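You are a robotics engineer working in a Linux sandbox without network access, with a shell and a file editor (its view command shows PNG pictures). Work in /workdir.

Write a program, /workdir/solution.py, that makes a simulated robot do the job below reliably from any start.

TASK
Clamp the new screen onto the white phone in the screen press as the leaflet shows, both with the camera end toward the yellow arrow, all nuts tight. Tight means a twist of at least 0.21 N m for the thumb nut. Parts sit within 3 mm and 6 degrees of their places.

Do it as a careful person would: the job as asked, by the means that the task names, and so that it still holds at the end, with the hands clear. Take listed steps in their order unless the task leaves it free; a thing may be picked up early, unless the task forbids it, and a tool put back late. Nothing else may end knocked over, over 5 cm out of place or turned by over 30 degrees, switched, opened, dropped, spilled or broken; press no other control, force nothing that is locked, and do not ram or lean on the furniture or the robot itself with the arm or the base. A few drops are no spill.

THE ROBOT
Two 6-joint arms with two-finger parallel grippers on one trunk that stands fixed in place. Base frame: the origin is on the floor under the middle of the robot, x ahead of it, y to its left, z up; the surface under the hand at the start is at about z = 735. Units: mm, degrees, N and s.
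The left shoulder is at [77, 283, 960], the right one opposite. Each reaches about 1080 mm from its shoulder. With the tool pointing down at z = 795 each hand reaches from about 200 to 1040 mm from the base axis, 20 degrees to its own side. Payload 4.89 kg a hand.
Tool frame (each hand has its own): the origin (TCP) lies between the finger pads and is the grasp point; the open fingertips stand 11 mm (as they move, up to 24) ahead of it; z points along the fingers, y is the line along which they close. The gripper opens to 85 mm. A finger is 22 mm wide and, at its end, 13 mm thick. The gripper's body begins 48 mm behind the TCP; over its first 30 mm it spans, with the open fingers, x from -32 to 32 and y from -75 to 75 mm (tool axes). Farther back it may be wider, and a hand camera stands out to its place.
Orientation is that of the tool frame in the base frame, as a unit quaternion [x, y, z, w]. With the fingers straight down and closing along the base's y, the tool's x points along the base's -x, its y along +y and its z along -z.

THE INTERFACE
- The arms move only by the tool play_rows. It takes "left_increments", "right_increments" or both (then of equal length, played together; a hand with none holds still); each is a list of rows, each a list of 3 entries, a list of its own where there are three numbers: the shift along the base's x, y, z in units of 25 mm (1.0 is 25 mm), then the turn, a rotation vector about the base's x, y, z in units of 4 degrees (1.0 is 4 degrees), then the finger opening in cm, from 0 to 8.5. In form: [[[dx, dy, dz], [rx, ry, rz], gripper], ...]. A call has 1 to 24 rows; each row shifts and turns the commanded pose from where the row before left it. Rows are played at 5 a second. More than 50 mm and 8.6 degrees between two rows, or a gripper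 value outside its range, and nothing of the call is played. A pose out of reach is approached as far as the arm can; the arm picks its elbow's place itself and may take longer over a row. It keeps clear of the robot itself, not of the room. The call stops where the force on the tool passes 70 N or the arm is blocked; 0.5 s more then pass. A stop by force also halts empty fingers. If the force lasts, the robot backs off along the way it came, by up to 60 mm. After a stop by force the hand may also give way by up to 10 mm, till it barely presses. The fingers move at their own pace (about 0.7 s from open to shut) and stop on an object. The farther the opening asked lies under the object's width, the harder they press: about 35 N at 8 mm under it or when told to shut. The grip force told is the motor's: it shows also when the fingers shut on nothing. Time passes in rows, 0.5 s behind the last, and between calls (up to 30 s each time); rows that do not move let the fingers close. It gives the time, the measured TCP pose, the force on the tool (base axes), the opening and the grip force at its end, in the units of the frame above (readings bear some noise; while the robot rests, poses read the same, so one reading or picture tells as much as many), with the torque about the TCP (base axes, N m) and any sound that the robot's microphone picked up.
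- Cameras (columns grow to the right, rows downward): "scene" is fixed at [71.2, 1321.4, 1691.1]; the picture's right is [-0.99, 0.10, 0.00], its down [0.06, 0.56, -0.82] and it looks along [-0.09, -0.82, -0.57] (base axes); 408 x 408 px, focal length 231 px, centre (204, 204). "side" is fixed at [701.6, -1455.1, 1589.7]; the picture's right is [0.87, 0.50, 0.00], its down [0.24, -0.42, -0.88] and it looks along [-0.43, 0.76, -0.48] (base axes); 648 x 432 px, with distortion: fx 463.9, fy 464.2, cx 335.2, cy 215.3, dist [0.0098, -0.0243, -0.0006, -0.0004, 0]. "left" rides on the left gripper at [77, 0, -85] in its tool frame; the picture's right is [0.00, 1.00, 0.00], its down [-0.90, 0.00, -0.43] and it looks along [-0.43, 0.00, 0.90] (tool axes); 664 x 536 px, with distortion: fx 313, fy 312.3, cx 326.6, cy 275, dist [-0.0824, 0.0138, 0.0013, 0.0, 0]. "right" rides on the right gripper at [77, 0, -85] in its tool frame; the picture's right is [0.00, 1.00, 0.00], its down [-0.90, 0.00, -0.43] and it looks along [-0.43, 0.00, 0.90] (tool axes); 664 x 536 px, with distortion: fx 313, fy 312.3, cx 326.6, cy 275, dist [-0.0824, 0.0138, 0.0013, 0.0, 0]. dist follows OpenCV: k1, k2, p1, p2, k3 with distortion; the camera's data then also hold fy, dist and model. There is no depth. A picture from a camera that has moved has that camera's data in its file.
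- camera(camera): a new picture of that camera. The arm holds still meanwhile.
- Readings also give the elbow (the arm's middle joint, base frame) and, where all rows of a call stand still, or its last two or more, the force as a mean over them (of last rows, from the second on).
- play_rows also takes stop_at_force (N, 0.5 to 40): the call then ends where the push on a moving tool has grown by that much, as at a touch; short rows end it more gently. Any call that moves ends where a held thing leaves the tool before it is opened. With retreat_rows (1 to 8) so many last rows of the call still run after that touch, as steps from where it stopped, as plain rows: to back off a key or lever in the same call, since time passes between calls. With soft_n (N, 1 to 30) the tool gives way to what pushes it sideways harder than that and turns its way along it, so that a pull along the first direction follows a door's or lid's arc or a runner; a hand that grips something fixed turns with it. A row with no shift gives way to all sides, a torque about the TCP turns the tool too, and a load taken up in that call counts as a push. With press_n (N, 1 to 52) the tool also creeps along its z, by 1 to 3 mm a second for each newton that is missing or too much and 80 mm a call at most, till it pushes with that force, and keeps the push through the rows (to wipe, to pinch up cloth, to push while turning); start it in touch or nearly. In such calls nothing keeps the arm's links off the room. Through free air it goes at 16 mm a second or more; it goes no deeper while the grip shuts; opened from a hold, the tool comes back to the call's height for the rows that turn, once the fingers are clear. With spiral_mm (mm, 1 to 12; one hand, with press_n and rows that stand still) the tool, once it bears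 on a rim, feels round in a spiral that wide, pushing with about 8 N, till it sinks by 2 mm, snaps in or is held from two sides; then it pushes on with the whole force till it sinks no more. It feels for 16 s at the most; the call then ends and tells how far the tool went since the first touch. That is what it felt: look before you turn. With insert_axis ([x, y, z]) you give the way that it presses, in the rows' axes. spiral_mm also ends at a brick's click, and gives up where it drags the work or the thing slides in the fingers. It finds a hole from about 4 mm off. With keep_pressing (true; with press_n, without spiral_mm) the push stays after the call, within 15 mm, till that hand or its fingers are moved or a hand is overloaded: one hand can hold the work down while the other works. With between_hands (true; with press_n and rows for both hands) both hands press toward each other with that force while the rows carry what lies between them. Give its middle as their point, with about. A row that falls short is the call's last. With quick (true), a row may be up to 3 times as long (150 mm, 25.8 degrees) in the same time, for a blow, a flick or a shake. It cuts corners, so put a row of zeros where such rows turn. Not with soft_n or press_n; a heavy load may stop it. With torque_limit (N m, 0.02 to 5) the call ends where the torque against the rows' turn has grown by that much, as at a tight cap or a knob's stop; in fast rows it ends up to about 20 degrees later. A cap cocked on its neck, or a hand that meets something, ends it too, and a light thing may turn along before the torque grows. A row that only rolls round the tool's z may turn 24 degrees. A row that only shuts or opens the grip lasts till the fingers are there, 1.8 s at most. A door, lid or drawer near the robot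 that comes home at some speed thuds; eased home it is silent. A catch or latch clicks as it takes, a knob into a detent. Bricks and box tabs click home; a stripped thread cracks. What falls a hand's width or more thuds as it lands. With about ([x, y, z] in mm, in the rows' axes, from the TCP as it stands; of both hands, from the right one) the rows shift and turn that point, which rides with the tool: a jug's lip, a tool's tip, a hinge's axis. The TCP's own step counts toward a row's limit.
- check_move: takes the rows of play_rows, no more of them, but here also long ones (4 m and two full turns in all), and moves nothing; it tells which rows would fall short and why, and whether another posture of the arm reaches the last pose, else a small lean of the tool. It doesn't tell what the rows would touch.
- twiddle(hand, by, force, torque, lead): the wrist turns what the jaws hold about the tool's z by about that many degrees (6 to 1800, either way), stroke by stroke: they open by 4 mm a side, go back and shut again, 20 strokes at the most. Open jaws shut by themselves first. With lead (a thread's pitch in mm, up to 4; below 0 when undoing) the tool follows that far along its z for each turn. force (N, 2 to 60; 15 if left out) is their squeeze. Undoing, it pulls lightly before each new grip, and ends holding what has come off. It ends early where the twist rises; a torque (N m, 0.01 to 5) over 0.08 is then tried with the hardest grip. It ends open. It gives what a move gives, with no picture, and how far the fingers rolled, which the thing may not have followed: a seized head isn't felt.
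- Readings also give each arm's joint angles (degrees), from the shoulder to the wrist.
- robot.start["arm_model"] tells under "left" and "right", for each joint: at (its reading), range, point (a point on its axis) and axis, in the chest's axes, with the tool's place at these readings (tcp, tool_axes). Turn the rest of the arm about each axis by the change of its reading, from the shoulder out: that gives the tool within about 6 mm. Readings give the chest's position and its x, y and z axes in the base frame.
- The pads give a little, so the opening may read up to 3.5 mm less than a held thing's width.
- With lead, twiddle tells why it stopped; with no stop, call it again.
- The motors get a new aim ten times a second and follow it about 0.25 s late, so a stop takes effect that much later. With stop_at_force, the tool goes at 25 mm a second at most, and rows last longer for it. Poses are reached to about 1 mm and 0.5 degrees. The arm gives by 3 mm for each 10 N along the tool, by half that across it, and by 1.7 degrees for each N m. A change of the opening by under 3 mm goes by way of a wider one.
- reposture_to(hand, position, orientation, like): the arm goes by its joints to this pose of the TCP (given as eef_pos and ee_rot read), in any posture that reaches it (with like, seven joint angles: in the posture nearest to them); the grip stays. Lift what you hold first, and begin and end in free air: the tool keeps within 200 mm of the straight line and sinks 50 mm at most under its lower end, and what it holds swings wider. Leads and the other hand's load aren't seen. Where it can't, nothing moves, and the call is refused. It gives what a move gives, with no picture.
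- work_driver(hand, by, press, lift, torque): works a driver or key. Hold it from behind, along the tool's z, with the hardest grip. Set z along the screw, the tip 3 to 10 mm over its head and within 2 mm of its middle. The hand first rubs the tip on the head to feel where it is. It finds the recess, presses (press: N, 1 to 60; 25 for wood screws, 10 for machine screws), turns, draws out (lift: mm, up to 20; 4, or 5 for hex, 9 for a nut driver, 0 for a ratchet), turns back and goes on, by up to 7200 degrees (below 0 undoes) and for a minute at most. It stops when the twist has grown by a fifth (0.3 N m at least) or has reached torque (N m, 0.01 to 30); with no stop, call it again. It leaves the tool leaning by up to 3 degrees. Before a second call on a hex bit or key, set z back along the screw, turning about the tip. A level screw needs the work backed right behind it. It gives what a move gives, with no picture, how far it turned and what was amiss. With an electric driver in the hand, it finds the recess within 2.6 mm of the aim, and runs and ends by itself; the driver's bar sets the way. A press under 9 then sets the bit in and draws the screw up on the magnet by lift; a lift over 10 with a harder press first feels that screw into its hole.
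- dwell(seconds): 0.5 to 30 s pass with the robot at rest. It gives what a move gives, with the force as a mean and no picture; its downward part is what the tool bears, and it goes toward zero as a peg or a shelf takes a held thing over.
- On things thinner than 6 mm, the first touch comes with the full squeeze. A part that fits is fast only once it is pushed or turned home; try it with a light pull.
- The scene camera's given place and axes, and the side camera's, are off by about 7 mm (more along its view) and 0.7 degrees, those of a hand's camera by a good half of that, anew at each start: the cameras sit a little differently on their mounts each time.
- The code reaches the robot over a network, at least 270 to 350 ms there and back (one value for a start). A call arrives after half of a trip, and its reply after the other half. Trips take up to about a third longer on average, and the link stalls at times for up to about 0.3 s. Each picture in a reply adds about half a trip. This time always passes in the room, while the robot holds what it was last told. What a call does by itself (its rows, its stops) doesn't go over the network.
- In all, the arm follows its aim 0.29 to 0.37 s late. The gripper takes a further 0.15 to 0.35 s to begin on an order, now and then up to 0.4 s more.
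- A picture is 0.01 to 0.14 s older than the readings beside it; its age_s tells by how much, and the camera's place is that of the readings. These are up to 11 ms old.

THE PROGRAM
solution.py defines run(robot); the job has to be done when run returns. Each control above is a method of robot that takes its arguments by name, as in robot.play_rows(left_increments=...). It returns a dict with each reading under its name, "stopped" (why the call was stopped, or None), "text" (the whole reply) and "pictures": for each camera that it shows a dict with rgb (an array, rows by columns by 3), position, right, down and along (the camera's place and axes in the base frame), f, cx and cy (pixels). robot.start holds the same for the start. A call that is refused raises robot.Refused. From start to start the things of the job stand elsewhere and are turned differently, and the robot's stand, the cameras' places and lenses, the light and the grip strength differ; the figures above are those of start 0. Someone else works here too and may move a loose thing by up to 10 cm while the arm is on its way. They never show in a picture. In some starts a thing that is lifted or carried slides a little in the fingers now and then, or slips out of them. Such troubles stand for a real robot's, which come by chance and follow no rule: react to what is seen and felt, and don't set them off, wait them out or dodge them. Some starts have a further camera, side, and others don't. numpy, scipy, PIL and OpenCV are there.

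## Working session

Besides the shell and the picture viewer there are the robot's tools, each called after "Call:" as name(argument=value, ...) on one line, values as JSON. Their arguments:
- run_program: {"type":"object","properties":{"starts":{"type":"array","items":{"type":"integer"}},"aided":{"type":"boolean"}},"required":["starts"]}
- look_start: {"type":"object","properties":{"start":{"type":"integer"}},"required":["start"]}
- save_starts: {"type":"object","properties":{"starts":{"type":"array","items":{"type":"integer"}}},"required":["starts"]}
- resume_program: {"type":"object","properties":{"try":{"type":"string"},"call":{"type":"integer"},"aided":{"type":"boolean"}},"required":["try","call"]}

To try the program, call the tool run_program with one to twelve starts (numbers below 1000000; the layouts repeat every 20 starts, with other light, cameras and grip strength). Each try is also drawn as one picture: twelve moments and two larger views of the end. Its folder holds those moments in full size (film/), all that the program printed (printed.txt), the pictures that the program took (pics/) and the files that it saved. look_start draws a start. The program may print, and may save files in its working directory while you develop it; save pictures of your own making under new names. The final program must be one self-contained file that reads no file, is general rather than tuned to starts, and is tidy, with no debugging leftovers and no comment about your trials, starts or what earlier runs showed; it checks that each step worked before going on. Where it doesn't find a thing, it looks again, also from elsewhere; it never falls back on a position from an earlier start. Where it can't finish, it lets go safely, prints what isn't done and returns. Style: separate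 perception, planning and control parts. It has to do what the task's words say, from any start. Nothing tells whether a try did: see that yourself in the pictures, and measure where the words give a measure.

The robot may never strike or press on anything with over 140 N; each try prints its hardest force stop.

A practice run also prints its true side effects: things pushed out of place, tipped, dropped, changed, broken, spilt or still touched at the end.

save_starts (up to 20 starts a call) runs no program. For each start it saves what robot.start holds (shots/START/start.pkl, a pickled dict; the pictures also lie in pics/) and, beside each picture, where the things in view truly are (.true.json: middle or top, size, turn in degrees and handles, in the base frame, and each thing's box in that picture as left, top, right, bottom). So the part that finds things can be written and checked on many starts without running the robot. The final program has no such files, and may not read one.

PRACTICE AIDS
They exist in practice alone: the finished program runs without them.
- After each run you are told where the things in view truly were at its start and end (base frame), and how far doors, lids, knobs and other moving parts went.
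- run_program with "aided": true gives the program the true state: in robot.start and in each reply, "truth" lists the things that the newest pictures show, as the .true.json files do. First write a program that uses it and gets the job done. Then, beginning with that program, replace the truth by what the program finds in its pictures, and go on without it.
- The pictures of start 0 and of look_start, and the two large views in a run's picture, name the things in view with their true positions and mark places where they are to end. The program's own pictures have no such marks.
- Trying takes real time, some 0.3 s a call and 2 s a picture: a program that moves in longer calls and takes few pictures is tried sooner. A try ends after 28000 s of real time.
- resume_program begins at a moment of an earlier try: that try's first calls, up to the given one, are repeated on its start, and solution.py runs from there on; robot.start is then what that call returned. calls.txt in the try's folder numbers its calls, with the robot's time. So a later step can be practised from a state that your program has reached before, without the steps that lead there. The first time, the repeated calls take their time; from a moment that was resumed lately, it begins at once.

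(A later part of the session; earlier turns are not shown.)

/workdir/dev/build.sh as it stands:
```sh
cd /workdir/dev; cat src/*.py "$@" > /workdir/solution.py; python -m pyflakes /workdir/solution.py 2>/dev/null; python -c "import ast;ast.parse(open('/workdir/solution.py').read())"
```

View /tmp/a.png

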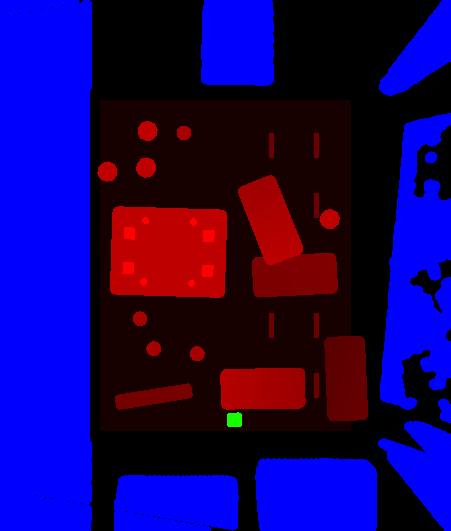

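```bash
cd /workdir/dev && sed -i 's/^BOXY,BOXX=.*/BOXY,BOXX=278,(-45,74)/' t17.py && (python t17.py 2 3 & python t17.py 4 5; wait); bash build.sh dbg.py; df -h /workdir | tail -1
```

```text
mat (451.7,-47.1,737.0) yaw -0.1 tilt 0.0
44 right 7s pressu(h10 o-12 r0 g6 d9.5 c3)BOX11 pressu*(h10 o-20 r0 g6 d9.5 c2)  thumb (h-11 o0 r0 g6 d12.7 c8)
42 right 9s phone*(h88 o-24 r0 g6 d5.5 c9) yellow*(h68 o0 r0 g6 d4.5 c1) pressu(h2 o12 r0 g6 d6.5 c8)BOX15 pressu*(h2 o28 r0 g6 d6.5 c6) 
/dev/vda        252G  2.7G   79G   4% /
```

Call:
run_program(starts=[100,101,102,103,104,105,106,107,108,109,110,111])

```text
start 100: the program ran to its end; ended at 1715 s after 527 calls; force stops 0; side effects: none; picture: runs/012_start100/film.png
truly, at the start (base frame, mm): screen press base middle [433.0, 14.0, 774.0], turned -82.0 degrees; red rubber bed middle [598.0, 200.0, 746.0], turned 90.0 degrees; white phone body middle [599.0, 58.0, 748.0], turned 2.0 degrees; new screen middle [605.0, 0.0, 745.0], turned -90.0 degrees; yellow rubber pad middle [618.0, -63.0, 747.0], turned -104.0 degrees; pressure plate middle [623.0, -183.0, 749.0], turned 106.0 degrees; cross bar middle [435.0, 211.0, 741.0], turned -99.0 degrees; cross bar middle [443.0, 143.0, 741.0], turned -102.0 degrees; rubber buffer middle [310.0, -113.0, 743.0], turned 109.0 degrees; rubber buffer middle [657.0, 125.0, 743.0], turned -123.0 degrees; rubber buffer middle [522.0, -102.0, 743.0], turned -63.0 degrees; rubber buffer middle [448.0, -183.0, 743.0], turned -50.0 degrees; thumb nut middle [326.0, 138.0, 744.0], turned -88.0 degrees; thumb nut middle [371.0, -108.0, 744.0], turned -73.0 degrees; thumb nut middle [427.0, -128.0, 744.0], turned -59.0 degrees; thumb nut middle [352.0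, -172.0, 744.0], turned -12.0 degrees
truly, at the end (base frame, mm): screen press base middle [432.0, 14.0, 774.0], turned -82.0 degrees; red rubber bed middle [432.0, 14.0, 753.0], turned 98.0 degrees; white phone body middle [433.0, 14.0, 757.0], turned -82.0 degrees; new screen middle [433.0, 14.0, 761.0], turned -82.0 degrees; yellow rubber pad middle [433.0, 14.0, 765.0], turned -82.0 degrees; pressure plate middle [432.0, 14.0, 772.0], turned 98.0 degrees; cross bar middle [468.0, 20.0, 781.0], turned 8.0 degrees; cross bar middle [397.0, 9.0, 781.0], turned 8.0 degrees; rubber buffer middle [390.0, 54.0, 791.0], turned 166.0 degrees; rubber buffer middle [403.0, -36.0, 792.0], turned -118.0 degrees; rubber buffer middle [461.0, 65.0, 791.0], turned -44.0 degrees; rubber buffer middle [474.0, -26.0, 791.0], turned -42.0 degrees; thumb nut middle [390.0, 55.0, 804.0], turned 118.0 degrees; thumb nut middle [461.0, 65.0, 804.0], turned 137.0 degrees; thumb nut middle [403.0, -37.0, 805.0], turned -52.0 degrees; thumb nut middle [475.0, -26.0, 804.0], turned -66.0 degrees
Setback with the cross bar: the fingers did not get down beside the cross bar
The screen is clamped onto the phone and all four nuts are tight.

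start 101: the program ran to its end; ended at 1597 s after 482 calls; force stops 0; side effects: none; picture: runs/012_start101/film.png
truly, at the start (base frame, mm): screen press base middle [420.0, -110.0, 774.0], turned -90.0 degrees; red rubber bed middle [647.0, 117.0, 743.0], turned 76.0 degrees; white phone body middle [637.0, -3.0, 747.0], turned -94.0 degrees; new screen middle [605.0, -100.0, 745.0], turned -92.0 degrees; yellow rubber pad middle [597.0, -138.0, 747.0], turned -83.0 degrees; pressure plate middle [581.0, -255.0, 748.0], turned -90.0 degrees; cross bar middle [435.0, 118.0, 741.0], turned -89.0 degrees; cross bar middle [435.0, 56.0, 741.0], turned -93.0 degrees; rubber buffer middle [469.0, -241.0, 743.0], turned -39.0 degrees; rubber buffer middle [320.0, -5.0, 743.0], turned -26.0 degrees; rubber buffer middle [350.0, 119.0, 743.0], turned -108.0 degrees; rubber buffer middle [522.0, 23.0, 743.0], turned 38.0 degrees; thumb nut middle [624.0, -324.0, 744.0], turned -69.0 degrees; thumb nut middle [402.0, -267.0, 744.0], turned 18.0 degrees; thumb nut middle [418.0, -354.0, 743.0], turned 52.0 degrees; thumb nut middle [352.0, -294.0, 744.0], turned -100.0 degrees
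truly, at the end (base frame, mm): screen press base middle [419.0, -110.0, 774.0], turned -90.0 degrees; red rubber bed middle [419.0, -109.0, 753.0], turned 90.0 degrees; white phone body middle [420.0, -110.0, 757.0], turned -90.0 degrees; new screen middle [419.0, -109.0, 761.0], turned -90.0 degrees; yellow rubber pad middle [420.0, -110.0, 765.0], turned -90.0 degrees; pressure plate middle [419.0, -110.0, 772.0], turned -90.0 degrees; cross bar middle [384.0, -109.0, 781.0], turned 0.0 degrees; cross bar middle [455.0, -109.0, 781.0], turned 0.0 degrees; rubber buffer middle [455.0, -63.0, 791.0], turned -25.0 degrees; rubber buffer middle [383.0, -64.0, 791.0], turned 22.0 degrees; rubber buffer middle [456.0, -155.0, 791.0], turned -91.0 degrees; rubber buffer middle [384.0, -155.0, 792.0], turned 36.0 degrees; thumb nut middle [456.0, -155.0, 804.0], turned -140.0 degrees; thumb nut middle [455.0, -63.0, 804.0], turned -121.0 degrees; thumb nut middle [383.0, -64.0, 804.0], turned -55.0 degrees; thumb nut middle [384.0, -156.0, 805.0], turned -87.0 degrees
Setback with the pressure plate: the fingers did not get down beside the pressure plate
The screen is clamped onto the phone and all four nuts are tight.

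start 102: the program ran to its end; ended at 1616 s after 508 calls; force stops 0; side effects: none; picture: runs/012_start102/film.png
truly, at the start (base frame, mm): screen press base middle [316.0, -23.0, 774.0], turned -88.0 degrees; red rubber bed middle [458.0, 182.0, 747.0], turned 89.0 degrees; white phone body middle [583.0, 167.0, 740.0], turned -2.0 degrees; new screen middle [506.0, 12.0, 745.0], turned -93.0 degrees; yellow rubber pad middle [469.0, -70.0, 747.0], turned 158.0 degrees; pressure plate middle [466.0, -205.0, 748.0], turned -88.0 degrees; cross bar middle [415.0, 225.0, 741.0], turned 177.0 degrees; cross bar middle [294.0, 194.0, 741.0], turned 81.0 degrees; rubber buffer middle [274.0, 77.0, 743.0], turned -141.0 degrees; rubber buffer middle [359.0, 129.0, 743.0], turned -150.0 degrees; thumb nut middle [558.0, -72.0, 744.0], turned -131.0 degrees; black tray middle [535.0, 396.0, 746.0], turned -90.0 degrees; label feeder middle [416.0, -335.0, 772.0], turned -90.0 degrees; address label middle [373.0, -335.0, 810.0], turned -90.0 degrees; brown mailer left lid wing middle [515.0, -556.0, 738.0], turned to 0.0 degrees (shut 90.0, open 0.0); leaflet middle [748.0, 1.0, 868.0], turned -85.0 degrees
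truly, at the end (base frame, mm): screen press base middle [316.0, -23.0, 774.0], turned -88.0 degrees; red rubber bed middle [316.0, -23.0, 753.0], turned 92.0 degrees; white phone body middle [316.0, -23.0, 757.0], turned -88.0 degrees; new screen middle [316.0, -23.0, 761.0], turned -88.0 degrees; yellow rubber pad middle [316.0, -23.0, 765.0], turned 91.0 degrees; pressure plate middle [316.0, -23.0, 772.0], turned -89.0 degrees; cross bar middle [352.0, -22.0, 781.0], turned -178.0 degrees; cross bar middle [281.0, -23.0, 781.0], turned -179.0 degrees; rubber buffer middle [350.0, 24.0, 791.0], turned -126.0 degrees; rubber buffer middle [282.0, -70.0, 792.0], turned -149.0 degrees; thumb nut middle [282.0, -70.0, 805.0], turned -95.0 degrees; brown mailer left back ear middle [433.0, -547.0, 738.0], turned to 0.0 degrees (shut 90.0, open 0.0); pump hood middle [552.0, 580.0, 750.0], turned -90.0 degrees; brown mailer left lid wing middle [515.0, -556.0, 738.0], turned to 0.0 degrees (shut 90.0, open 0.0); brown mailer back wall middle [434.0, -660.0, 738.0], turned to -0.0 degrees (shut 90.0, open 0.0); brown mailer left outer wall middle [352.0, -536.0, 738.0], turned to -0.0 degrees (shut 90.0, open 0.0)
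truly, parts that move: brown mailer left lid wing turns from 90 (shut) to 0 (open) degrees: 0 at the start, 0 to 0 on the way, 0 at the end; brown mailer left inner wall turns from 90 (shut) to 0 (open) degrees: -0 at the start, -0 to -0 on the way, -0 at the end; brown mailer left wall top turns from 90 (shut) to 0 (open) degrees: -0 at the start, -0 to -0 on the way, -0 at the end; brown mailer left back ear turns from 90 (shut) to 0 (open) degrees: 0 at the start, 0 to 0 on the way, 0 at the end; brown mailer back wall turns from 90 (shut) to 0 (open) degrees: -0 at the start, -0 to -0 on the way, -0 at the end; brown mailer left outer wall turns from 90 (shut) to 0 (open) degrees: -0 at the start, -0 to -0 on the way, -0 at the end
Setback with the thumb nut: the thumb nut could not be turned: it turns too hard, or the strokes slip, at about 0.24 N m
The screen is clamped onto the phone and all four nuts are tight.

start 103: the program ran to its end; ended at 1817 s after 583 calls; force stops 0; side effects: none; picture: runs/012_start103/film.png
truly, at the start (base frame, mm): screen press base middle [382.0, 18.0, 774.0], turned -93.0 degrees; red rubber bed middle [469.0, 204.0, 744.0], turned 155.0 degrees; white phone body middle [607.0, 87.0, 745.0], turned 90.0 degrees; new screen middle [555.0, 0.0, 745.0], turned -90.0 degrees; yellow rubber pad middle [589.0, -78.0, 746.0], turned -78.0 degrees; pressure plate middle [617.0, -241.0, 745.0], turned 4.0 degrees; cross bar middle [323.0, 243.0, 741.0], turned 45.0 degrees; cross bar middle [375.0, 163.0, 741.0], turned -90.0 degrees; rubber buffer middle [367.0, 125.0, 743.0], turned -111.0 degrees; rubber buffer middle [319.0, -143.0, 743.0], turned 75.0 degrees; rubber buffer middle [515.0,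 -154.0, 743.0], turned 54.0 degrees; rubber buffer middle [509.0, 57.0, 743.0], turned -73.0 degrees; thumb nut middle [367.0, -165.0, 744.0], turned 30.0 degrees; thumb nut middle [427.0, -237.0, 744.0], turned 45.0 degrees; thumb nut middle [388.0, -92.0, 744.0], turned 83.0 degrees; thumb nut middle [310.0, -204.0, 744.0], turned -124.0 degrees
truly, at the end (base frame, mm): screen press base middle [382.0, 18.0, 774.0], turned -93.0 degrees; red rubber bed middle [382.0, 18.0, 753.0], turned -93.0 degrees; white phone body middle [382.0, 18.0, 757.0], turned -93.0 degrees; new screen middle [382.0, 18.0, 761.0], turned -93.0 degrees; yellow rubber pad middle [382.0, 19.0, 765.0], turned -93.0 degrees; pressure plate middle [382.0, 18.0, 772.0], turned 87.0 degrees; cross bar middle [417.0, 16.0, 781.0], turned -3.0 degrees; cross bar middle [347.0, 20.0, 781.0], turned 177.0 degrees; rubber buffer middle [420.0, 63.0, 791.0], turned -67.0 degrees; rubber buffer middle [344.0, -25.0, 792.0], turned 54.0 degrees; rubber buffer middle [416.0, -29.0, 791.0], turned 50.0 degrees; rubber buffer middle [349.0, 66.0, 791.0], turned -44.0 degrees; thumb nut middle [344.0, -26.0, 805.0], turned 16.0 degrees; thumb nut middle [348.0, 66.0, 804.0], turned -90.0 degrees; thumb nut middle [420.0, 62.0, 804.0], turned -20.0 degrees; thumb nut middle [416.0, -29.0, 804.0], turned 145.0 degrees
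Setback with the cross bar: the cross bar slipped out of the fingers
Setback with the buffer: the fingers did not get down beside the buffer
Setback with the buffer: the buffer is not seen in its place
Setback with the buffer: the buffer is not seen in its place
Setback with the buffer: the buffer is not seen in its place
The screen is clamped onto the phone and all four nuts are tight.

start 104: the program ran to its end; ended at 1584 s after 495 calls; force stops 0; side effects: none; picture: runs/012_start104/film.png
truly, at the start (base frame, mm): screen press base middle [395.0, -38.0, 774.0], turned -97.0 degrees; red rubber bed middle [555.0, 130.0, 747.0], turned -90.0 degrees; white phone body middle [586.0, 34.0, 747.0], turned -63.0 degrees; new screen middle [349.0, 125.0, 746.0], turned 93.0 degrees; yellow rubber pad middle [603.0, -251.0, 744.0], turned -33.0 degrees; pressure plate middle [400.0, -259.0, 742.0], turned 99.0 degrees; cross bar middle [374.0, 161.0, 741.0], turned -85.0 degrees; cross bar middle [375.0, 113.0, 741.0], turned -90.0 degrees; rubber buffer middle [562.0, 188.0, 743.0], turned 136.0 degrees; rubber buffer middle [432.0, -174.0, 743.0], turned -69.0 degrees; rubber buffer middle [306.0, -254.0, 743.0], turned 77.0 degrees; rubber buffer middle [333.0, 64.0, 743.0], turned 12.0 degrees; thumb nut middle [535.0, -94.0, 744.0], turned -98.0 degrees; thumb nut middle [511.0, -284.0, 744.0], turned 98.0 degrees; thumb nut middle [365.0, -181.0, 744.0], turned 21.0 degrees; thumb nut middle [259.0, -48.0, 743.0], turned 148.0 degrees
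truly, at the end (base frame, mm): screen press base middle [395.0, -38.0, 774.0], turned -98.0 degrees; red rubber bed middle [395.0, -38.0, 753.0], turned -98.0 degrees; white phone body middle [395.0, -38.0, 757.0], turned -98.0 degrees; new screen middle [395.0, -38.0, 761.0], turned -98.0 degrees; yellow rubber pad middle [395.0, -38.0, 765.0], turned -98.0 degrees; pressure plate middle [394.0, -38.0, 772.0], turned 82.0 degrees; cross bar middle [360.0, -34.0, 781.0], turned -8.0 degrees; cross bar middle [430.0, -42.0, 781.0], turned -8.0 degrees; rubber buffer middle [365.0, 12.0, 791.0], turned 118.0 degrees; rubber buffer middle [353.0, -78.0, 792.0], turned -45.0 degrees; rubber buffer middle [424.0, -88.0, 791.0], turned 84.0 degrees; rubber buffer middle [436.0, 3.0, 791.0], turned 2.0 degrees; thumb nut middle [353.0, -79.0, 805.0], turned -94.0 degrees; thumb nut middle [424.0, -89.0, 804.0], turned -37.0 degrees; thumb nut middle [437.0, 2.0, 804.0], turned -95.0 degrees; thumb nut middle [365.0, 12.0, 804.0], turned -22.0 degrees
The screen is clamped onto the phone and all four nuts are tight.

start 105: the program ran to its end; ended at 2372 s after 846 calls; force stops 0; side effects: none; picture: runs/012_start105/film.png
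truly, at the start (base frame, mm): screen press base middle [377.0, -50.0, 774.0], turned -90.0 degrees; red rubber bed middle [555.0, 130.0, 747.0], turned -90.0 degrees; white phone body middle [554.0, 44.0, 747.0], turned -98.0 degrees; new screen middle [555.0, -50.0, 745.0], turned -90.0 degrees; yellow rubber pad middle [601.0, -73.0, 748.0], turned -87.0 degrees; pressure plate middle [638.0, -252.0, 742.0], turned -164.0 degrees; cross bar middle [348.0, 200.0, 741.0], turned 140.0 degrees; cross bar middle [407.0, 83.0, 741.0], turned 79.0 degrees; rubber buffer middle [272.0, 171.0, 743.0], turned -41.0 degrees; rubber buffer middle [304.0, 75.0, 743.0], turned 31.0 degrees; rubber buffer middle [439.0, 197.0, 743.0], turned -142.0 degrees; thumb nut middle [434.0, -198.0, 744.0], turned -112.0 degrees; thumb nut middle [307.0, -219.0, 744.0], turned 173.0 degrees; thumb nut middle [370.0, -240.0, 744.0], turned 155.0 degrees; thumb nut middle [508.0, -116.0, 744.0], turned 87.0 degrees; address label middle [423.0, -385.0, 810.0], turned -90.0 degrees
truly, at the end (base frame, mm): screen press base middle [377.0, -50.0, 774.0], turned -90.0 degrees; red rubber bed middle [377.0, -50.0, 753.0], turned -90.0 degrees; white phone body middle [377.0, -50.0, 757.0], turned -90.0 degrees; new screen middle [376.0, -50.0, 761.0], turned -91.0 degrees; yellow rubber pad middle [376.0, -50.0, 765.0], turned -90.0 degrees; pressure plate middle [376.0, -50.0, 772.0], turned 90.0 degrees; cross bar middle [340.0, -50.0, 781.0], turned 180.0 degrees; cross bar middle [412.0, -50.0, 781.0], turned 180.0 degrees; rubber buffer middle [341.0, -4.0, 791.0], turned 40.0 degrees; rubber buffer middle [412.0, -97.0, 791.0], turned 64.0 degrees; rubber buffer middle [341.0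, -96.0, 792.0], turned -158.0 degrees; thumb nut middle [412.0, -96.0, 804.0], turned 108.0 degrees; thumb nut middle [341.0, -4.0, 804.0], turned 14.0 degrees; address label middle [423.0, -385.0, 810.0], turned -90.0 degrees; brown mailer left wall top middle [402.0, -552.0, 738.0], turned to -0.0 degrees (shut 90.0, open 0.0); brown mailer left back ear middle [483.0, -597.0, 738.0], turned to 0.0 degrees (shut 90.0, open 0.0)
truly, parts that move: brown mailer left wall top turns from 90 (shut) to 0 (open) degrees: -0 at the start, -0 to -0 on the way, -0 at the end; brown mailer left back ear turns from 90 (shut) to 0 (open) degrees: 0 at the start, 0 to 0 on the way, 0 at the end
Setback with the screen: the screen does not go into its place
Setback with the screen: there is no room to lay the screen down
Setback with the screen: there is no room to lay the screen down
Setback with the thumb nut: it does not draw tight
Setback with the thumb nut: the thumb nut could not be turned: it turns too hard, or the strokes slip, at about 0.24 N m
Setback with the thumb nut: the thumb nut could not be turned: it turns too hard, or the strokes slip, at about 0.23 N m
The screen is clamped onto the phone and all four nuts are tight.

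start 106: the program ran to its end; ended at 558 s after 232 calls; force stops 0; side effects: none; picture: runs/012_start106/film.png
truly, at the start (base frame, mm): screen press base middle [369.0, -75.0, 774.0], turned -87.0 degrees; red rubber bed middle [497.0, 99.0, 746.0], turned 79.0 degrees; white phone body middle [540.0, -105.0, 747.0], turned -95.0 degrees; new screen middle [328.0, 93.0, 746.0], turned -60.0 degrees; yellow rubber pad middle [418.0, -225.0, 743.0], turned -88.0 degrees; pressure plate middle [556.0, -267.0, 747.0], turned -10.0 degrees; cross bar middle [292.0, 120.0, 741.0], turned -90.0 degrees; cross bar middle [323.0, 73.0, 741.0], turned -89.0 degrees; rubber buffer middle [553.0, 1.0, 743.0], turned -120.0 degrees; rubber buffer middle [600.0, -168.0, 742.0], turned -38.0 degrees; thumb nut middle [315.0, -220.0, 744.0], turned -62.0 degrees; thumb nut middle [339.0, -340.0, 744.0], turned 46.0 degrees; thumb nut middle [493.0, 11.0, 744.0], turned 36.0 degrees; thumb nut middle [259.0, -271.0, 744.0], turned 56.0 degrees; address label middle [373.0, -435.0, 810.0], turned -90.0 degrees; label feeder middle [416.0, -435.0, 772.0], turned -90.0 degrees
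truly, at the end (base frame, mm): screen press base middle [369.0, -75.0, 774.0], turned -87.0 degrees; red rubber bed middle [369.0, -75.0, 753.0], turned 93.0 degrees; white phone body middle [369.0, -75.0, 759.0], turned -87.0 degrees; new screen middle [349.0, 41.0, 743.0], turned -79.0 degrees; yellow rubber pad middle [418.0, -225.0, 743.0], turned -88.0 degrees; pressure plate middle [556.0, -267.0, 747.0], turned -10.0 degrees; cross bar middle [292.0, 120.0, 741.0], turned -90.0 degrees; cross bar middle [323.0, 73.0, 741.0], turned -88.0 degrees; rubber buffer middle [553.0, 1.0, 743.0], turned -120.0 degrees; rubber buffer middle [600.0, -168.0, 742.0], turned -38.0 degrees; thumb nut middle [315.0, -220.0, 744.0], turned -62.0 degrees; thumb nut middle [339.0, -340.0, 744.0], turned 46.0 degrees; thumb nut middle [493.0, 11.0, 744.0], turned 36.0 degrees; thumb nut middle [259.0, -271.0, 744.0], turned 56.0 degrees; address label middle [373.0, -435.0, 810.0], turned -90.0 degrees; purple bottle middle [552.0, 625.0, 787.0], turned -90.0 degrees
Setback with the screen: the screen slipped out of the fingers
Setback with the screen: the fingers did not get down beside the screen
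Setback with the screen: it is not to be found within reach
Setback with the screen: it is not to be found within reach
Setback with the screen: it is not to be found within reach
Setback with the screen: it is not to be found within reach
Setback with the screen: it is not to be found within reach
Stopped: no success with the screen in 7 attempts. Not done: fit the screen, fit the yellow pad, fit the pressure plate, fit the cross bar, fit the cross bar, fit the buffer, fit the buffer, fit the buffer, fit the buffer, fit the thumb nut, fit the thumb nut, fit the thumb nut, fit the thumb nut, tighten the nuts.

start 107: the program ran to its end; ended at 1646 s after 483 calls; force stops 0; side effects: none; picture: runs/012_start107/film.png
truly, at the start (base frame, mm): screen press base middle [377.0, 0.0, 774.0], turned -90.0 degrees; red rubber bed middle [555.0, 180.0, 747.0], turned -90.0 degrees; white phone body middle [555.0, 90.0, 747.0], turned -90.0 degrees; new screen middle [555.0, 0.0, 745.0], turned -90.0 degrees; yellow rubber pad middle [542.0, -50.0, 748.0], turned 143.0 degrees; pressure plate middle [530.0, -170.0, 749.0], turned -82.0 degrees; cross bar middle [383.0, 216.0, 741.0], turned -84.0 degrees; cross bar middle [343.0, 133.0, 741.0], turned -119.0 degrees; rubber buffer middle [263.0, 49.0, 743.0], turned 136.0 degrees; rubber buffer middle [395.0, -191.0, 743.0], turned 5.0 degrees; rubber buffer middle [432.0, 154.0, 743.0], turned 140.0 degrees; rubber buffer middle [488.0, 242.0, 743.0], turned -69.0 degrees; thumb nut middle [298.0, -221.0, 744.0], turned 166.0 degrees; thumb nut middle [416.0, -141.0, 744.0], turned -137.0 degrees; thumb nut middle [344.0, -151.0, 744.0], turned 8.0 degrees; thumb nut middle [634.0,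 -91.0, 744.0], turned -100.0 degrees
truly, at the end (base frame, mm): screen press base middle [377.0, 0.0, 774.0], turned -90.0 degrees; red rubber bed middle [377.0, 0.0, 753.0], turned -90.0 degrees; white phone body middle [377.0, 0.0, 757.0], turned -90.0 degrees; new screen middle [377.0, 0.0, 761.0], turned -90.0 degrees; yellow rubber pad middle [377.0, 0.0, 765.0], turned -90.0 degrees; pressure plate middle [377.0, 0.0, 772.0], turned -90.0 degrees; cross bar middle [412.0, 0.0, 781.0], turned 180.0 degrees; cross bar middle [341.0, 0.0, 781.0], turned 180.0 degrees; rubber buffer middle [341.0, 46.0, 791.0], turned 75.0 degrees; rubber buffer middle [341.0, -45.0, 792.0], turned 7.0 degrees; rubber buffer middle [413.0, 47.0, 791.0], turned 124.0 degrees; rubber buffer middle [413.0, -45.0, 791.0], turned -52.0 degrees; thumb nut middle [413.0, -46.0, 804.0], turned 38.0 degrees; thumb nut middle [413.0, 46.0, 804.0], turned 93.0 degrees; thumb nut middle [341.0, -46.0, 805.0], turned -17.0 degrees; thumb nut middle [341.0, 46.0, 804.0], turned 14.0 degrees
The screen is clamped onto the phone and all four nuts are tight.

start 108: the program ran to its end; ended at 3676 s after 3682 calls; force stops 0; side effects: none; picture: runs/012_start108/film.png
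truly, at the start (base frame, mm): screen press base middle [322.0, -13.0, 774.0], turned 94.0 degrees; red rubber bed middle [505.0, 177.0, 747.0], turned -89.0 degrees; white phone body middle [489.0, 96.0, 747.0], turned -87.0 degrees; new screen middle [505.0, 0.0, 745.0], turned -90.0 degrees; yellow rubber pad middle [511.0, -46.0, 748.0], turned -13.0 degrees; pressure plate middle [524.0, -200.0, 749.0], turned -128.0 degrees; cross bar middle [358.0, 148.0, 741.0], turned -173.0 degrees; cross bar middle [229.0, 219.0, 741.0], turned -6.0 degrees; rubber buffer middle [427.0, -140.0, 743.0], turned -145.0 degrees; rubber buffer middle [235.0, 119.0, 743.0], turned 8.0 degrees; rubber buffer middle [311.0, 195.0, 743.0], turned 129.0 degrees; rubber buffer middle [494.0, 234.0, 743.0], turned -63.0 degrees; thumb nut middle [249.0, -119.0, 744.0], turned -28.0 degrees; thumb nut middle [393.0, -210.0, 744.0], turned 69.0 degrees; thumb nut middle [317.0, -211.0, 744.0], turned -16.0 degrees; thumb nut middle [343.0, -140.0, 744.0], turned 87.0 degrees
truly, at the end (base frame, mm): screen press base middle [322.0, -13.0, 774.0], turned 94.0 degrees; red rubber bed middle [322.0, -13.0, 753.0], turned -87.0 degrees; white phone body middle [322.0, -13.0, 759.0], turned 94.0 degrees; new screen middle [322.0, -13.0, 763.0], turned 93.0 degrees; yellow rubber pad middle [322.0, -13.0, 766.0], turned 93.0 degrees; pressure plate middle [322.0, -13.0, 774.0], turned -87.0 degrees; cross bar middle [287.0, -15.0, 783.0], turned -176.0 degrees; cross bar middle [229.0, 219.0, 741.0], turned -6.0 degrees; rubber buffer middle [427.0, -140.0, 743.0], turned -145.0 degrees; rubber buffer middle [235.0, 119.0, 743.0], turned 8.0 degrees; rubber buffer middle [311.0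, 195.0, 743.0], turned 129.0 degrees; rubber buffer middle [494.0, 234.0, 743.0], turned -63.0 degrees; thumb nut middle [249.0, -119.0, 744.0], turned -28.0 degrees; thumb nut middle [393.0, -210.0, 744.0], turned 69.0 degrees; thumb nut middle [317.0, -211.0, 744.0], turned -16.0 degrees; thumb nut middle [343.0, -140.0, 744.0], turned 87.0 degrees
Setback with the cross bar: the fingers did not close on the cross bar
Setback with the cross bar: it is not to be found within reach
Setback with the cross bar: it is not to be found within reach
Setback with the cross bar: it is not to be found within reach
Setback with the cross bar: it is not to be found within reach
Setback with the cross bar: it is not to be found within reach
Setback with the cross bar: it is not to be found within reach
Stopped: no success with the cross bar in 7 attempts. Not done: fit the cross bar, fit the buffer, fit the buffer, fit the buffer, fit the buffer, fit the thumb nut, fit the thumb nut, fit the thumb nut, fit the thumb nut, tighten the nuts.

start 109: the program ran to its end; ended at 1590 s after 477 calls; force stops 0; side effects: none; picture: runs/012_start109/film.png
truly, at the start (base frame, mm): screen press base middle [377.0, 50.0, 774.0], turned -90.0 degrees; red rubber bed middle [555.0, 230.0, 747.0], turned -90.0 degrees; white phone body middle [581.0, 151.0, 747.0], turned -90.0 degrees; new screen middle [555.0, 50.0, 745.0], turned -90.0 degrees; yellow rubber pad middle [545.0, -5.0, 748.0], turned 45.0 degrees; pressure plate middle [534.0, -120.0, 749.0], turned -90.0 degrees; cross bar middle [367.0, 286.0, 741.0], turned 85.0 degrees; cross bar middle [371.0, 227.0, 741.0], turned -78.0 degrees; rubber buffer middle [319.0, -117.0, 743.0], turned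 -33.0 degrees; rubber buffer middle [465.0, 157.0, 743.0], turned 180.0 degrees; rubber buffer middle [469.0, 244.0, 743.0], turned 14.0 degrees; rubber buffer middle [374.0, 165.0, 743.0], turned -78.0 degrees; thumb nut middle [650.0, -108.0, 743.0], turned 84.0 degrees; thumb nut middle [382.0, -135.0, 744.0], turned 33.0 degrees; thumb nut middle [392.0, -67.0, 744.0], turned -113.0 degrees; thumb nut middle [343.0, -66.0, 744.0], turned -86.0 degrees
truly, at the end (base frame, mm): screen press base middle [377.0, 51.0, 774.0], turned -90.0 degrees; red rubber bed middle [377.0, 50.0, 753.0], turned -90.0 degrees; white phone body middle [377.0, 51.0, 757.0], turned -90.0 degrees; new screen middle [377.0, 51.0, 761.0], turned -90.0 degrees; yellow rubber pad middle [377.0, 51.0, 765.0], turned 90.0 degrees; pressure plate middle [377.0, 51.0, 772.0], turned -90.0 degrees; cross bar middle [341.0, 50.0, 781.0], turned 0.0 degrees; cross bar middle [413.0, 50.0, 781.0], turned -180.0 degrees; rubber buffer middle [413.0, 5.0, 791.0], turned -32.0 degrees; rubber buffer middle [341.0, 5.0, 792.0], turned 135.0 degrees; rubber buffer middle [340.0, 96.0, 791.0], turned 0.0 degrees; rubber buffer middle [413.0, 97.0, 791.0], turned -78.0 degrees; thumb nut middle [341.0, 96.0, 804.0], turned -121.0 degrees; thumb nut middle [413.0, 5.0, 804.0], turned -27.0 degrees; thumb nut middle [341.0, 4.0, 805.0], turned -123.0 degrees; thumb nut middle [413.0, 97.0, 804.0], turned 161.0 degrees
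Setback with the pressure plate: the pressure plate slipped out of the fingers
The screen is clamped onto the phone and all four nuts are tight.

start 110: the program ran to its end; ended at 1754 s after 571 calls; force stops 0; side effects: none; picture: runs/012_start110/film.png
truly, at the start (base frame, mm): screen press base middle [412.0, -8.0, 774.0], turned -89.0 degrees; red rubber bed middle [405.0, 222.0, 747.0], turned -3.0 degrees; white phone body middle [543.0, 120.0, 745.0], turned 92.0 degrees; new screen middle [605.0, 0.0, 745.0], turned -90.0 degrees; yellow rubber pad middle [606.0, -17.0, 748.0], turned 104.0 degrees; pressure plate middle [662.0, -244.0, 745.0], turned 27.0 degrees; cross bar middle [424.0, 219.0, 741.0], turned -85.0 degrees; cross bar middle [637.0, 216.0, 741.0], turned -132.0 degrees; rubber buffer middle [325.0, -109.0, 743.0], turned 45.0 degrees; rubber buffer middle [327.0, 110.0, 743.0], turned -126.0 degrees; rubber buffer middle [694.0, 65.0, 743.0], turned -145.0 degrees; rubber buffer middle [424.0, 117.0, 743.0], turned -118.0 degrees; thumb nut middle [514.0, -131.0, 744.0], turned -6.0 degrees; thumb nut middle [398.0, -130.0, 744.0], turned 98.0 degrees; thumb nut middle [592.0, -129.0, 744.0], turned 42.0 degrees; thumb nut middle [483.0, -191.0, 744.0], turned -111.0 degrees
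truly, at the end (base frame, mm): screen press base middle [412.0, -8.0, 774.0], turned -89.0 degrees; red rubber bed middle [412.0, -8.0, 753.0], turned 91.0 degrees; white phone body middle [412.0, -8.0, 757.0], turned -89.0 degrees; new screen middle [412.0, -8.0, 761.0], turned -89.0 degrees; yellow rubber pad middle [412.0, -8.0, 765.0], turned 91.0 degrees; pressure plate middle [412.0, -8.0, 772.0], turned 91.0 degrees; cross bar middle [377.0, -8.0, 781.0], turned -179.0 degrees; cross bar middle [448.0, -7.0, 781.0], turned 180.0 degrees; rubber buffer middle [449.0, -53.0, 791.0], turned -6.0 degrees; rubber buffer middle [376.0, -54.0, 792.0], turned 174.0 degrees; rubber buffer middle [375.0, 37.0, 791.0], turned 123.0 degrees; rubber buffer middle [447.0, 39.0, 791.0], turned -119.0 degrees; thumb nut middle [377.0, -54.0, 805.0], turned -28.0 degrees; thumb nut middle [375.0, 38.0, 804.0], turned -125.0 degrees; thumb nut middle [449.0, -53.0, 804.0], turned -178.0 degrees; brown mailer left outer wall middle [452.0, -536.0, 738.0], turned to -0.0 degrees (shut 90.0, open 0.0)
truly, parts that move: brown mailer left outer wall turns from 90 (shut) to 0 (open) degrees: -0 at the start, -0 to -0 on the way, -0 at the end
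Setback with the screen: the fingers did not close on the screen
Setback with the screen: the left arm was stopped: stopped in row 3 (left hand): the held thing left the tool; the commanded pose is now the measured one
Setback with the cross bar: the fingers did not close on the cross bar
Setback with the thumb nut: the thumb nut could not be turned: it turns too hard, or the strokes slip, at about 0.28 N m
The screen is clamped onto the phone and all four nuts are tight.

start 111: the program ran to its end; ended at 636 s after 470 calls; force stops 0; side effects: none; picture: runs/012_start111/film.png
truly, at the start (base frame, mm): screen press base middle [339.0, 34.0, 774.0], turned -77.0 degrees; red rubber bed middle [316.0, 172.0, 748.0], turned -79.0 degrees; white phone body middle [521.0, 145.0, 747.0], turned -116.0 degrees; new screen middle [530.0, -2.0, 745.0], turned 78.0 degrees; yellow rubber pad middle [520.0, -31.0, 748.0], turned -141.0 degrees; pressure plate middle [499.0, -161.0, 749.0], turned 108.0 degrees; cross bar middle [325.0, 215.0, 741.0], turned -90.0 degrees; cross bar middle [325.0, 163.0, 741.0], turned -90.0 degrees; rubber buffer middle [227.0, 252.0, 743.0], turned -176.0 degrees; rubber buffer middle [219.0, 151.0, 743.0], turned -93.0 degrees; rubber buffer middle [211.0, 109.0, 743.0], turned -47.0 degrees; rubber buffer middle [416.0, 209.0, 743.0], turned 50.0 degrees; thumb nut middle [394.0, -92.0, 744.0], turned 14.0 degrees; thumb nut middle [331.0, -113.0, 744.0], turned 120.0 degrees; thumb nut middle [366.0, -178.0, 744.0], turned 101.0 degrees; thumb nut middle [269.0, -217.0, 744.0], turned 39.0 degrees
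truly, at the end (base frame, mm): screen press base middle [339.0, 34.0, 774.0], turned -77.0 degrees; red rubber bed middle [339.0, 34.0, 753.0], turned -77.0 degrees; white phone body middle [339.0, 34.0, 759.0], turned -77.0 degrees; new screen middle [530.0, -2.0, 745.0], turned 78.0 degrees; yellow rubber pad middle [520.0, -31.0, 748.0], turned -141.0 degrees; pressure plate middle [499.0, -161.0, 749.0], turned 108.0 degrees; cross bar middle [325.0, 215.0, 741.0], turned -90.0 degrees; cross bar middle [325.0, 163.0, 741.0], turned -90.0 degrees; rubber buffer middle [227.0, 252.0, 743.0], turned -176.0 degrees; rubber buffer middle [219.0, 151.0, 743.0], turned -93.0 degrees; rubber buffer middle [211.0, 109.0, 743.0], turned -47.0 degrees; rubber buffer middle [416.0, 209.0, 743.0], turned 50.0 degrees; thumb nut middle [394.0, -92.0, 744.0], turned 14.0 degrees; thumb nut middle [331.0, -113.0, 744.0], turned 120.0 degrees; thumb nut middle [366.0, -178.0, 744.0], turned 101.0 degrees; thumb nut middle [269.0, -217.0, 744.0], turned 39.0 degrees
Setback with the screen: the press is not to be seen
Setback with the screen: the press is not to be seen
Setback with the screen: the press is not to be seen
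Setback with the screen: the press is not to be seen
Setback with the screen: the press is not to be seen
Setback with the screen: the press is not to be seen
Setback with the screen: the press is not to be seen
Stopped: no success with the screen in 7 attempts. Not done: fit the screen, fit the yellow pad, fit the pressure plate, fit the cross bar, fit the cross bar, fit the buffer, fit the buffer, fit the buffer, fit the buffer, fit the thumb nut, fit the thumb nut, fit the thumb nut, fit the thumb nut, tighten the nuts.
```

```bash
cd /workdir; ls; ls runs | tail -30; wc -l dev/src/*.py; cat dev/build.sh; cat dev/dbg.py
```

```text
dev
pics
runs
shots
solution.py
start0
008_start44
008_start45
008_start46
008_start47
008_start48
008_start49
009_start50
009_start52
009_start54
009_start56
009_start57
009_start58
009_start59
010_start60
010_start62
010_start64
010_start78
011_start60
012_start100
012_start101
012_start102
012_start103
012_start104
012_start105
012_start106
012_start107
012_start108
012_start109
012_start110
012_start111
  114 dev/src/10_geometry.py
  194 dev/src/20_things.py
  157 dev/src/30_view.py
  226 dev/src/40_find.py
  196 dev/src/45_bench.py
  236 dev/src/50_plan.py
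  198 dev/src/60_control.py
  420 dev/src/70_job.py
 1741 total
cd /workdir/dev; cat src/*.py "$@" > /workdir/solution.py; python -m pyflakes /workdir/solution.py 2>/dev/null; python -c "import ast;ast.parse(open('/workdir/solution.py').read())"

import pickle,time,traceback,re
np.set_printoptions(precision=2,suppress=True,linewidth=170)
_log=open('log.txt','w');_n=[0];_calls=[0];_J=[None]
def ps(p): return f"({p.p[0]:.1f},{p.p[1]:.1f},{p.p[2]:.1f}) y{p.yaw:.1f} t{p.tilt:.1f}"
def log(*a): print(*a,file=_log,flush=True)
def _extra(a): return [l for l in a.reply['text'].split('\n') if not l.startswith(('left','right','chest','clock','stopped'))] or ''
def st(a,tag): log(f"  [{tag}] #{_calls[0]} t={a.reply['clock']} {ps(a.pose)} F{a.force} w={a.opening} g={a.reply[a.side+'_gripper_force']}", (a.reply['stopped'] or '')[:60 if 'changed by' in (a.reply['stopped'] or '') else 300], _extra(a))
class _R:
    def __init__(s,r): s._r=r;s.start=r.start;s.Refused=r.Refused
    def __getattr__(s,k):
        f=getattr(s._r,k)
        def g(**kw):
            _calls[0]+=1;o=f(**kw)
            if k=='camera':
                _n[0]+=1;a=[a for a in _J[0].arms if a.side==kw['camera']][0];b=_J[0].bench
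                pickle.dump({**a.reply,**o,'mount':a.mount.values,'press':(b.press.R,b.press.p) if b and b.press else None,'held':(a.held.kind.name,a.held.pose.R,a.held.pose.p) if a.held else None},open(f'v{_n[0]:03d}.pkl','wb'))
            if k!='check_move' and k!='camera' and any('sound' in x or 'hear' in x for x in o): log('    SOUND',_calls[0],[(x,o[x]) for x in o if 'sound' in x or 'hear' in x])
            if k=='check_move' and any('fall short' in x for x in o): log('    check_move:',o['text'][:200].replace('\n',' '))
            return o
        return g
def _wrap(cls,name,after=None,before=None):
    f=getattr(cls,name)
    def g(s,*a,**k):
        if before: before(s,*a,**k)
        r=f(s,*a,**k)
        if after: after(s,r,*a,**k)
        return r
    setattr(cls,name,g)
def _things(b): return '; '.join(f'{t.kind.name[:6]} {ps(t.pose)} q{t.quality:.2f}' for t in b.loose)
_wrap(Job,'__init__',lambda s,r,*a:_J.__setitem__(0,s))
_wrap(Job,'persist',before=lambda s,step,seat:log(f'== {step.__name__} {seat.kind.name} #{_calls[0]} t={s.arm.reply["clock"]}'))
_wrap(Job,'change_arms',before=lambda s:log('CHANGE ARMS'))
_wrap(Job,'take_stock',before=lambda s,seat:st(s.arm,'TAKE STOCK'))
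_wrap(Scout,'survey',lambda s,r,arm,*a:log(f'  survey {arm.side} pic{_n[0]} press {ps(s.bench.press)} mount {arm.mount.values-arm.mount.nominal} unexpl {int(s.bench.unexplained.sum()*2.25)}\n     ',_things(s.bench)))
_wrap(Scout,'check_seat',lambda s,r,arm,seat:log(f'  seat pic{_n[0]} q{r.quality:.2f} {ps(s.bench.placed(seat).pose.inverse()@r.pose)}'))
_wrap(Handler,'hover',lambda s,r,g:log(f'  hover pic{_n[0]+1} {g.thing.kind.name} {ps(g.thing.pose)} h{g.pose.heading:.0f}'))
_wrap(Handler,'reach_down',lambda s,r,g:st(s.arm,f'down dz={(g.pose.inverse()@s.arm.pose).p}'),lambda s,g:log(f'  grasp {g.thing.kind.name} {ps(g.thing.pose)} q{g.thing.quality:.2f} h{g.pose.heading:.0f} held{g.held().pose.p} tilt{g.pose.tilt:.0f} open{g.opening:.0f} depth{g.depth:.1f} cost{g.cost:.1f}'))
_wrap(Handler,'pick',lambda s,r,g:st(s.arm,'picked'))
_wrap(Handler,'set_aside',lambda s,r,o,**k:log('  set aside',ps(s.bench.loose[-1].pose)))
_h=[None]
_wrap(Handler,'aim_at',lambda s,r,seat:log(f'  aim pic{_n[0]} held {s.arm.held.pose.p} d{(_h[0].inverse()@s.arm.held.pose).p}{turn_vector((_h[0].inverse()@s.arm.held.pose).R)} q{_q[-2:]} dpress {s.bench.press.p-_h[1].p}'),lambda s,seat:_h.__setitem__(slice(None),[s.arm.held.pose,s.bench.press]))
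_wrap(Handler,'push_home',lambda s,r,g,e:st(s.arm,f'pushed {s.arm.pose.p-g.p}'))
_wrap(Arm,'feel',lambda s,r,g,f,**k:r and st(s,f'  touch{f} left {s.pose.p[2]-g.p[2]:.1f}'))
_wrap(Arm,'feel_for_hole',lambda s,r:st(s,'spiral'))
_wrap(Arm,'twiddle',lambda s,r,by,k:st(s,f'twiddle {by:.0f} {k} T{s.reply[s.side+"_torque"]}'))
_wrap(Arm,'settle',lambda s,r,g,*a:(_calls[0]-_c0[0]>3 or np.linalg.norm(s.pose.p-g.p)>1) and log(f'    settle n={_calls[0]-_c0[0]} {s.pose.p-g.p}'),lambda s,g,*a:_c0.__setitem__(0,_calls[0]));_c0=[0]
_wrap(Arm,'trim',before=lambda s:s.aim.gap_to(s.pose)[0]>3.5 and log(f'    off #{_calls[0]} {s.pose.p-s.aim.p} F{s.force}'))
_wrap(Scout,'glance',lambda s,r,arm:log(f'    glance pic{_n[0]} n={len(s.bench.loose)}'))
_q=[];_fp=fit_pose
def fit_pose(*a,**k):
    r=_fp(*a,**k);_q.append(round(float(r.quality),2));del _q[:-4];return r
_si=Setback.__init__
def _sinit(s,m): _si(s,m);log(f'!! SETBACK #{_calls[0]} pic{_n[0]} q{_q}',m)
Setback.__init__=_sinit
_run=run
def run(robot):
    try:_run(_R(robot))
    except Exception: log(traceback.format_exc());raise
    log('END',_calls[0],_n[0],_J[0].arm.reply['clock'])
```

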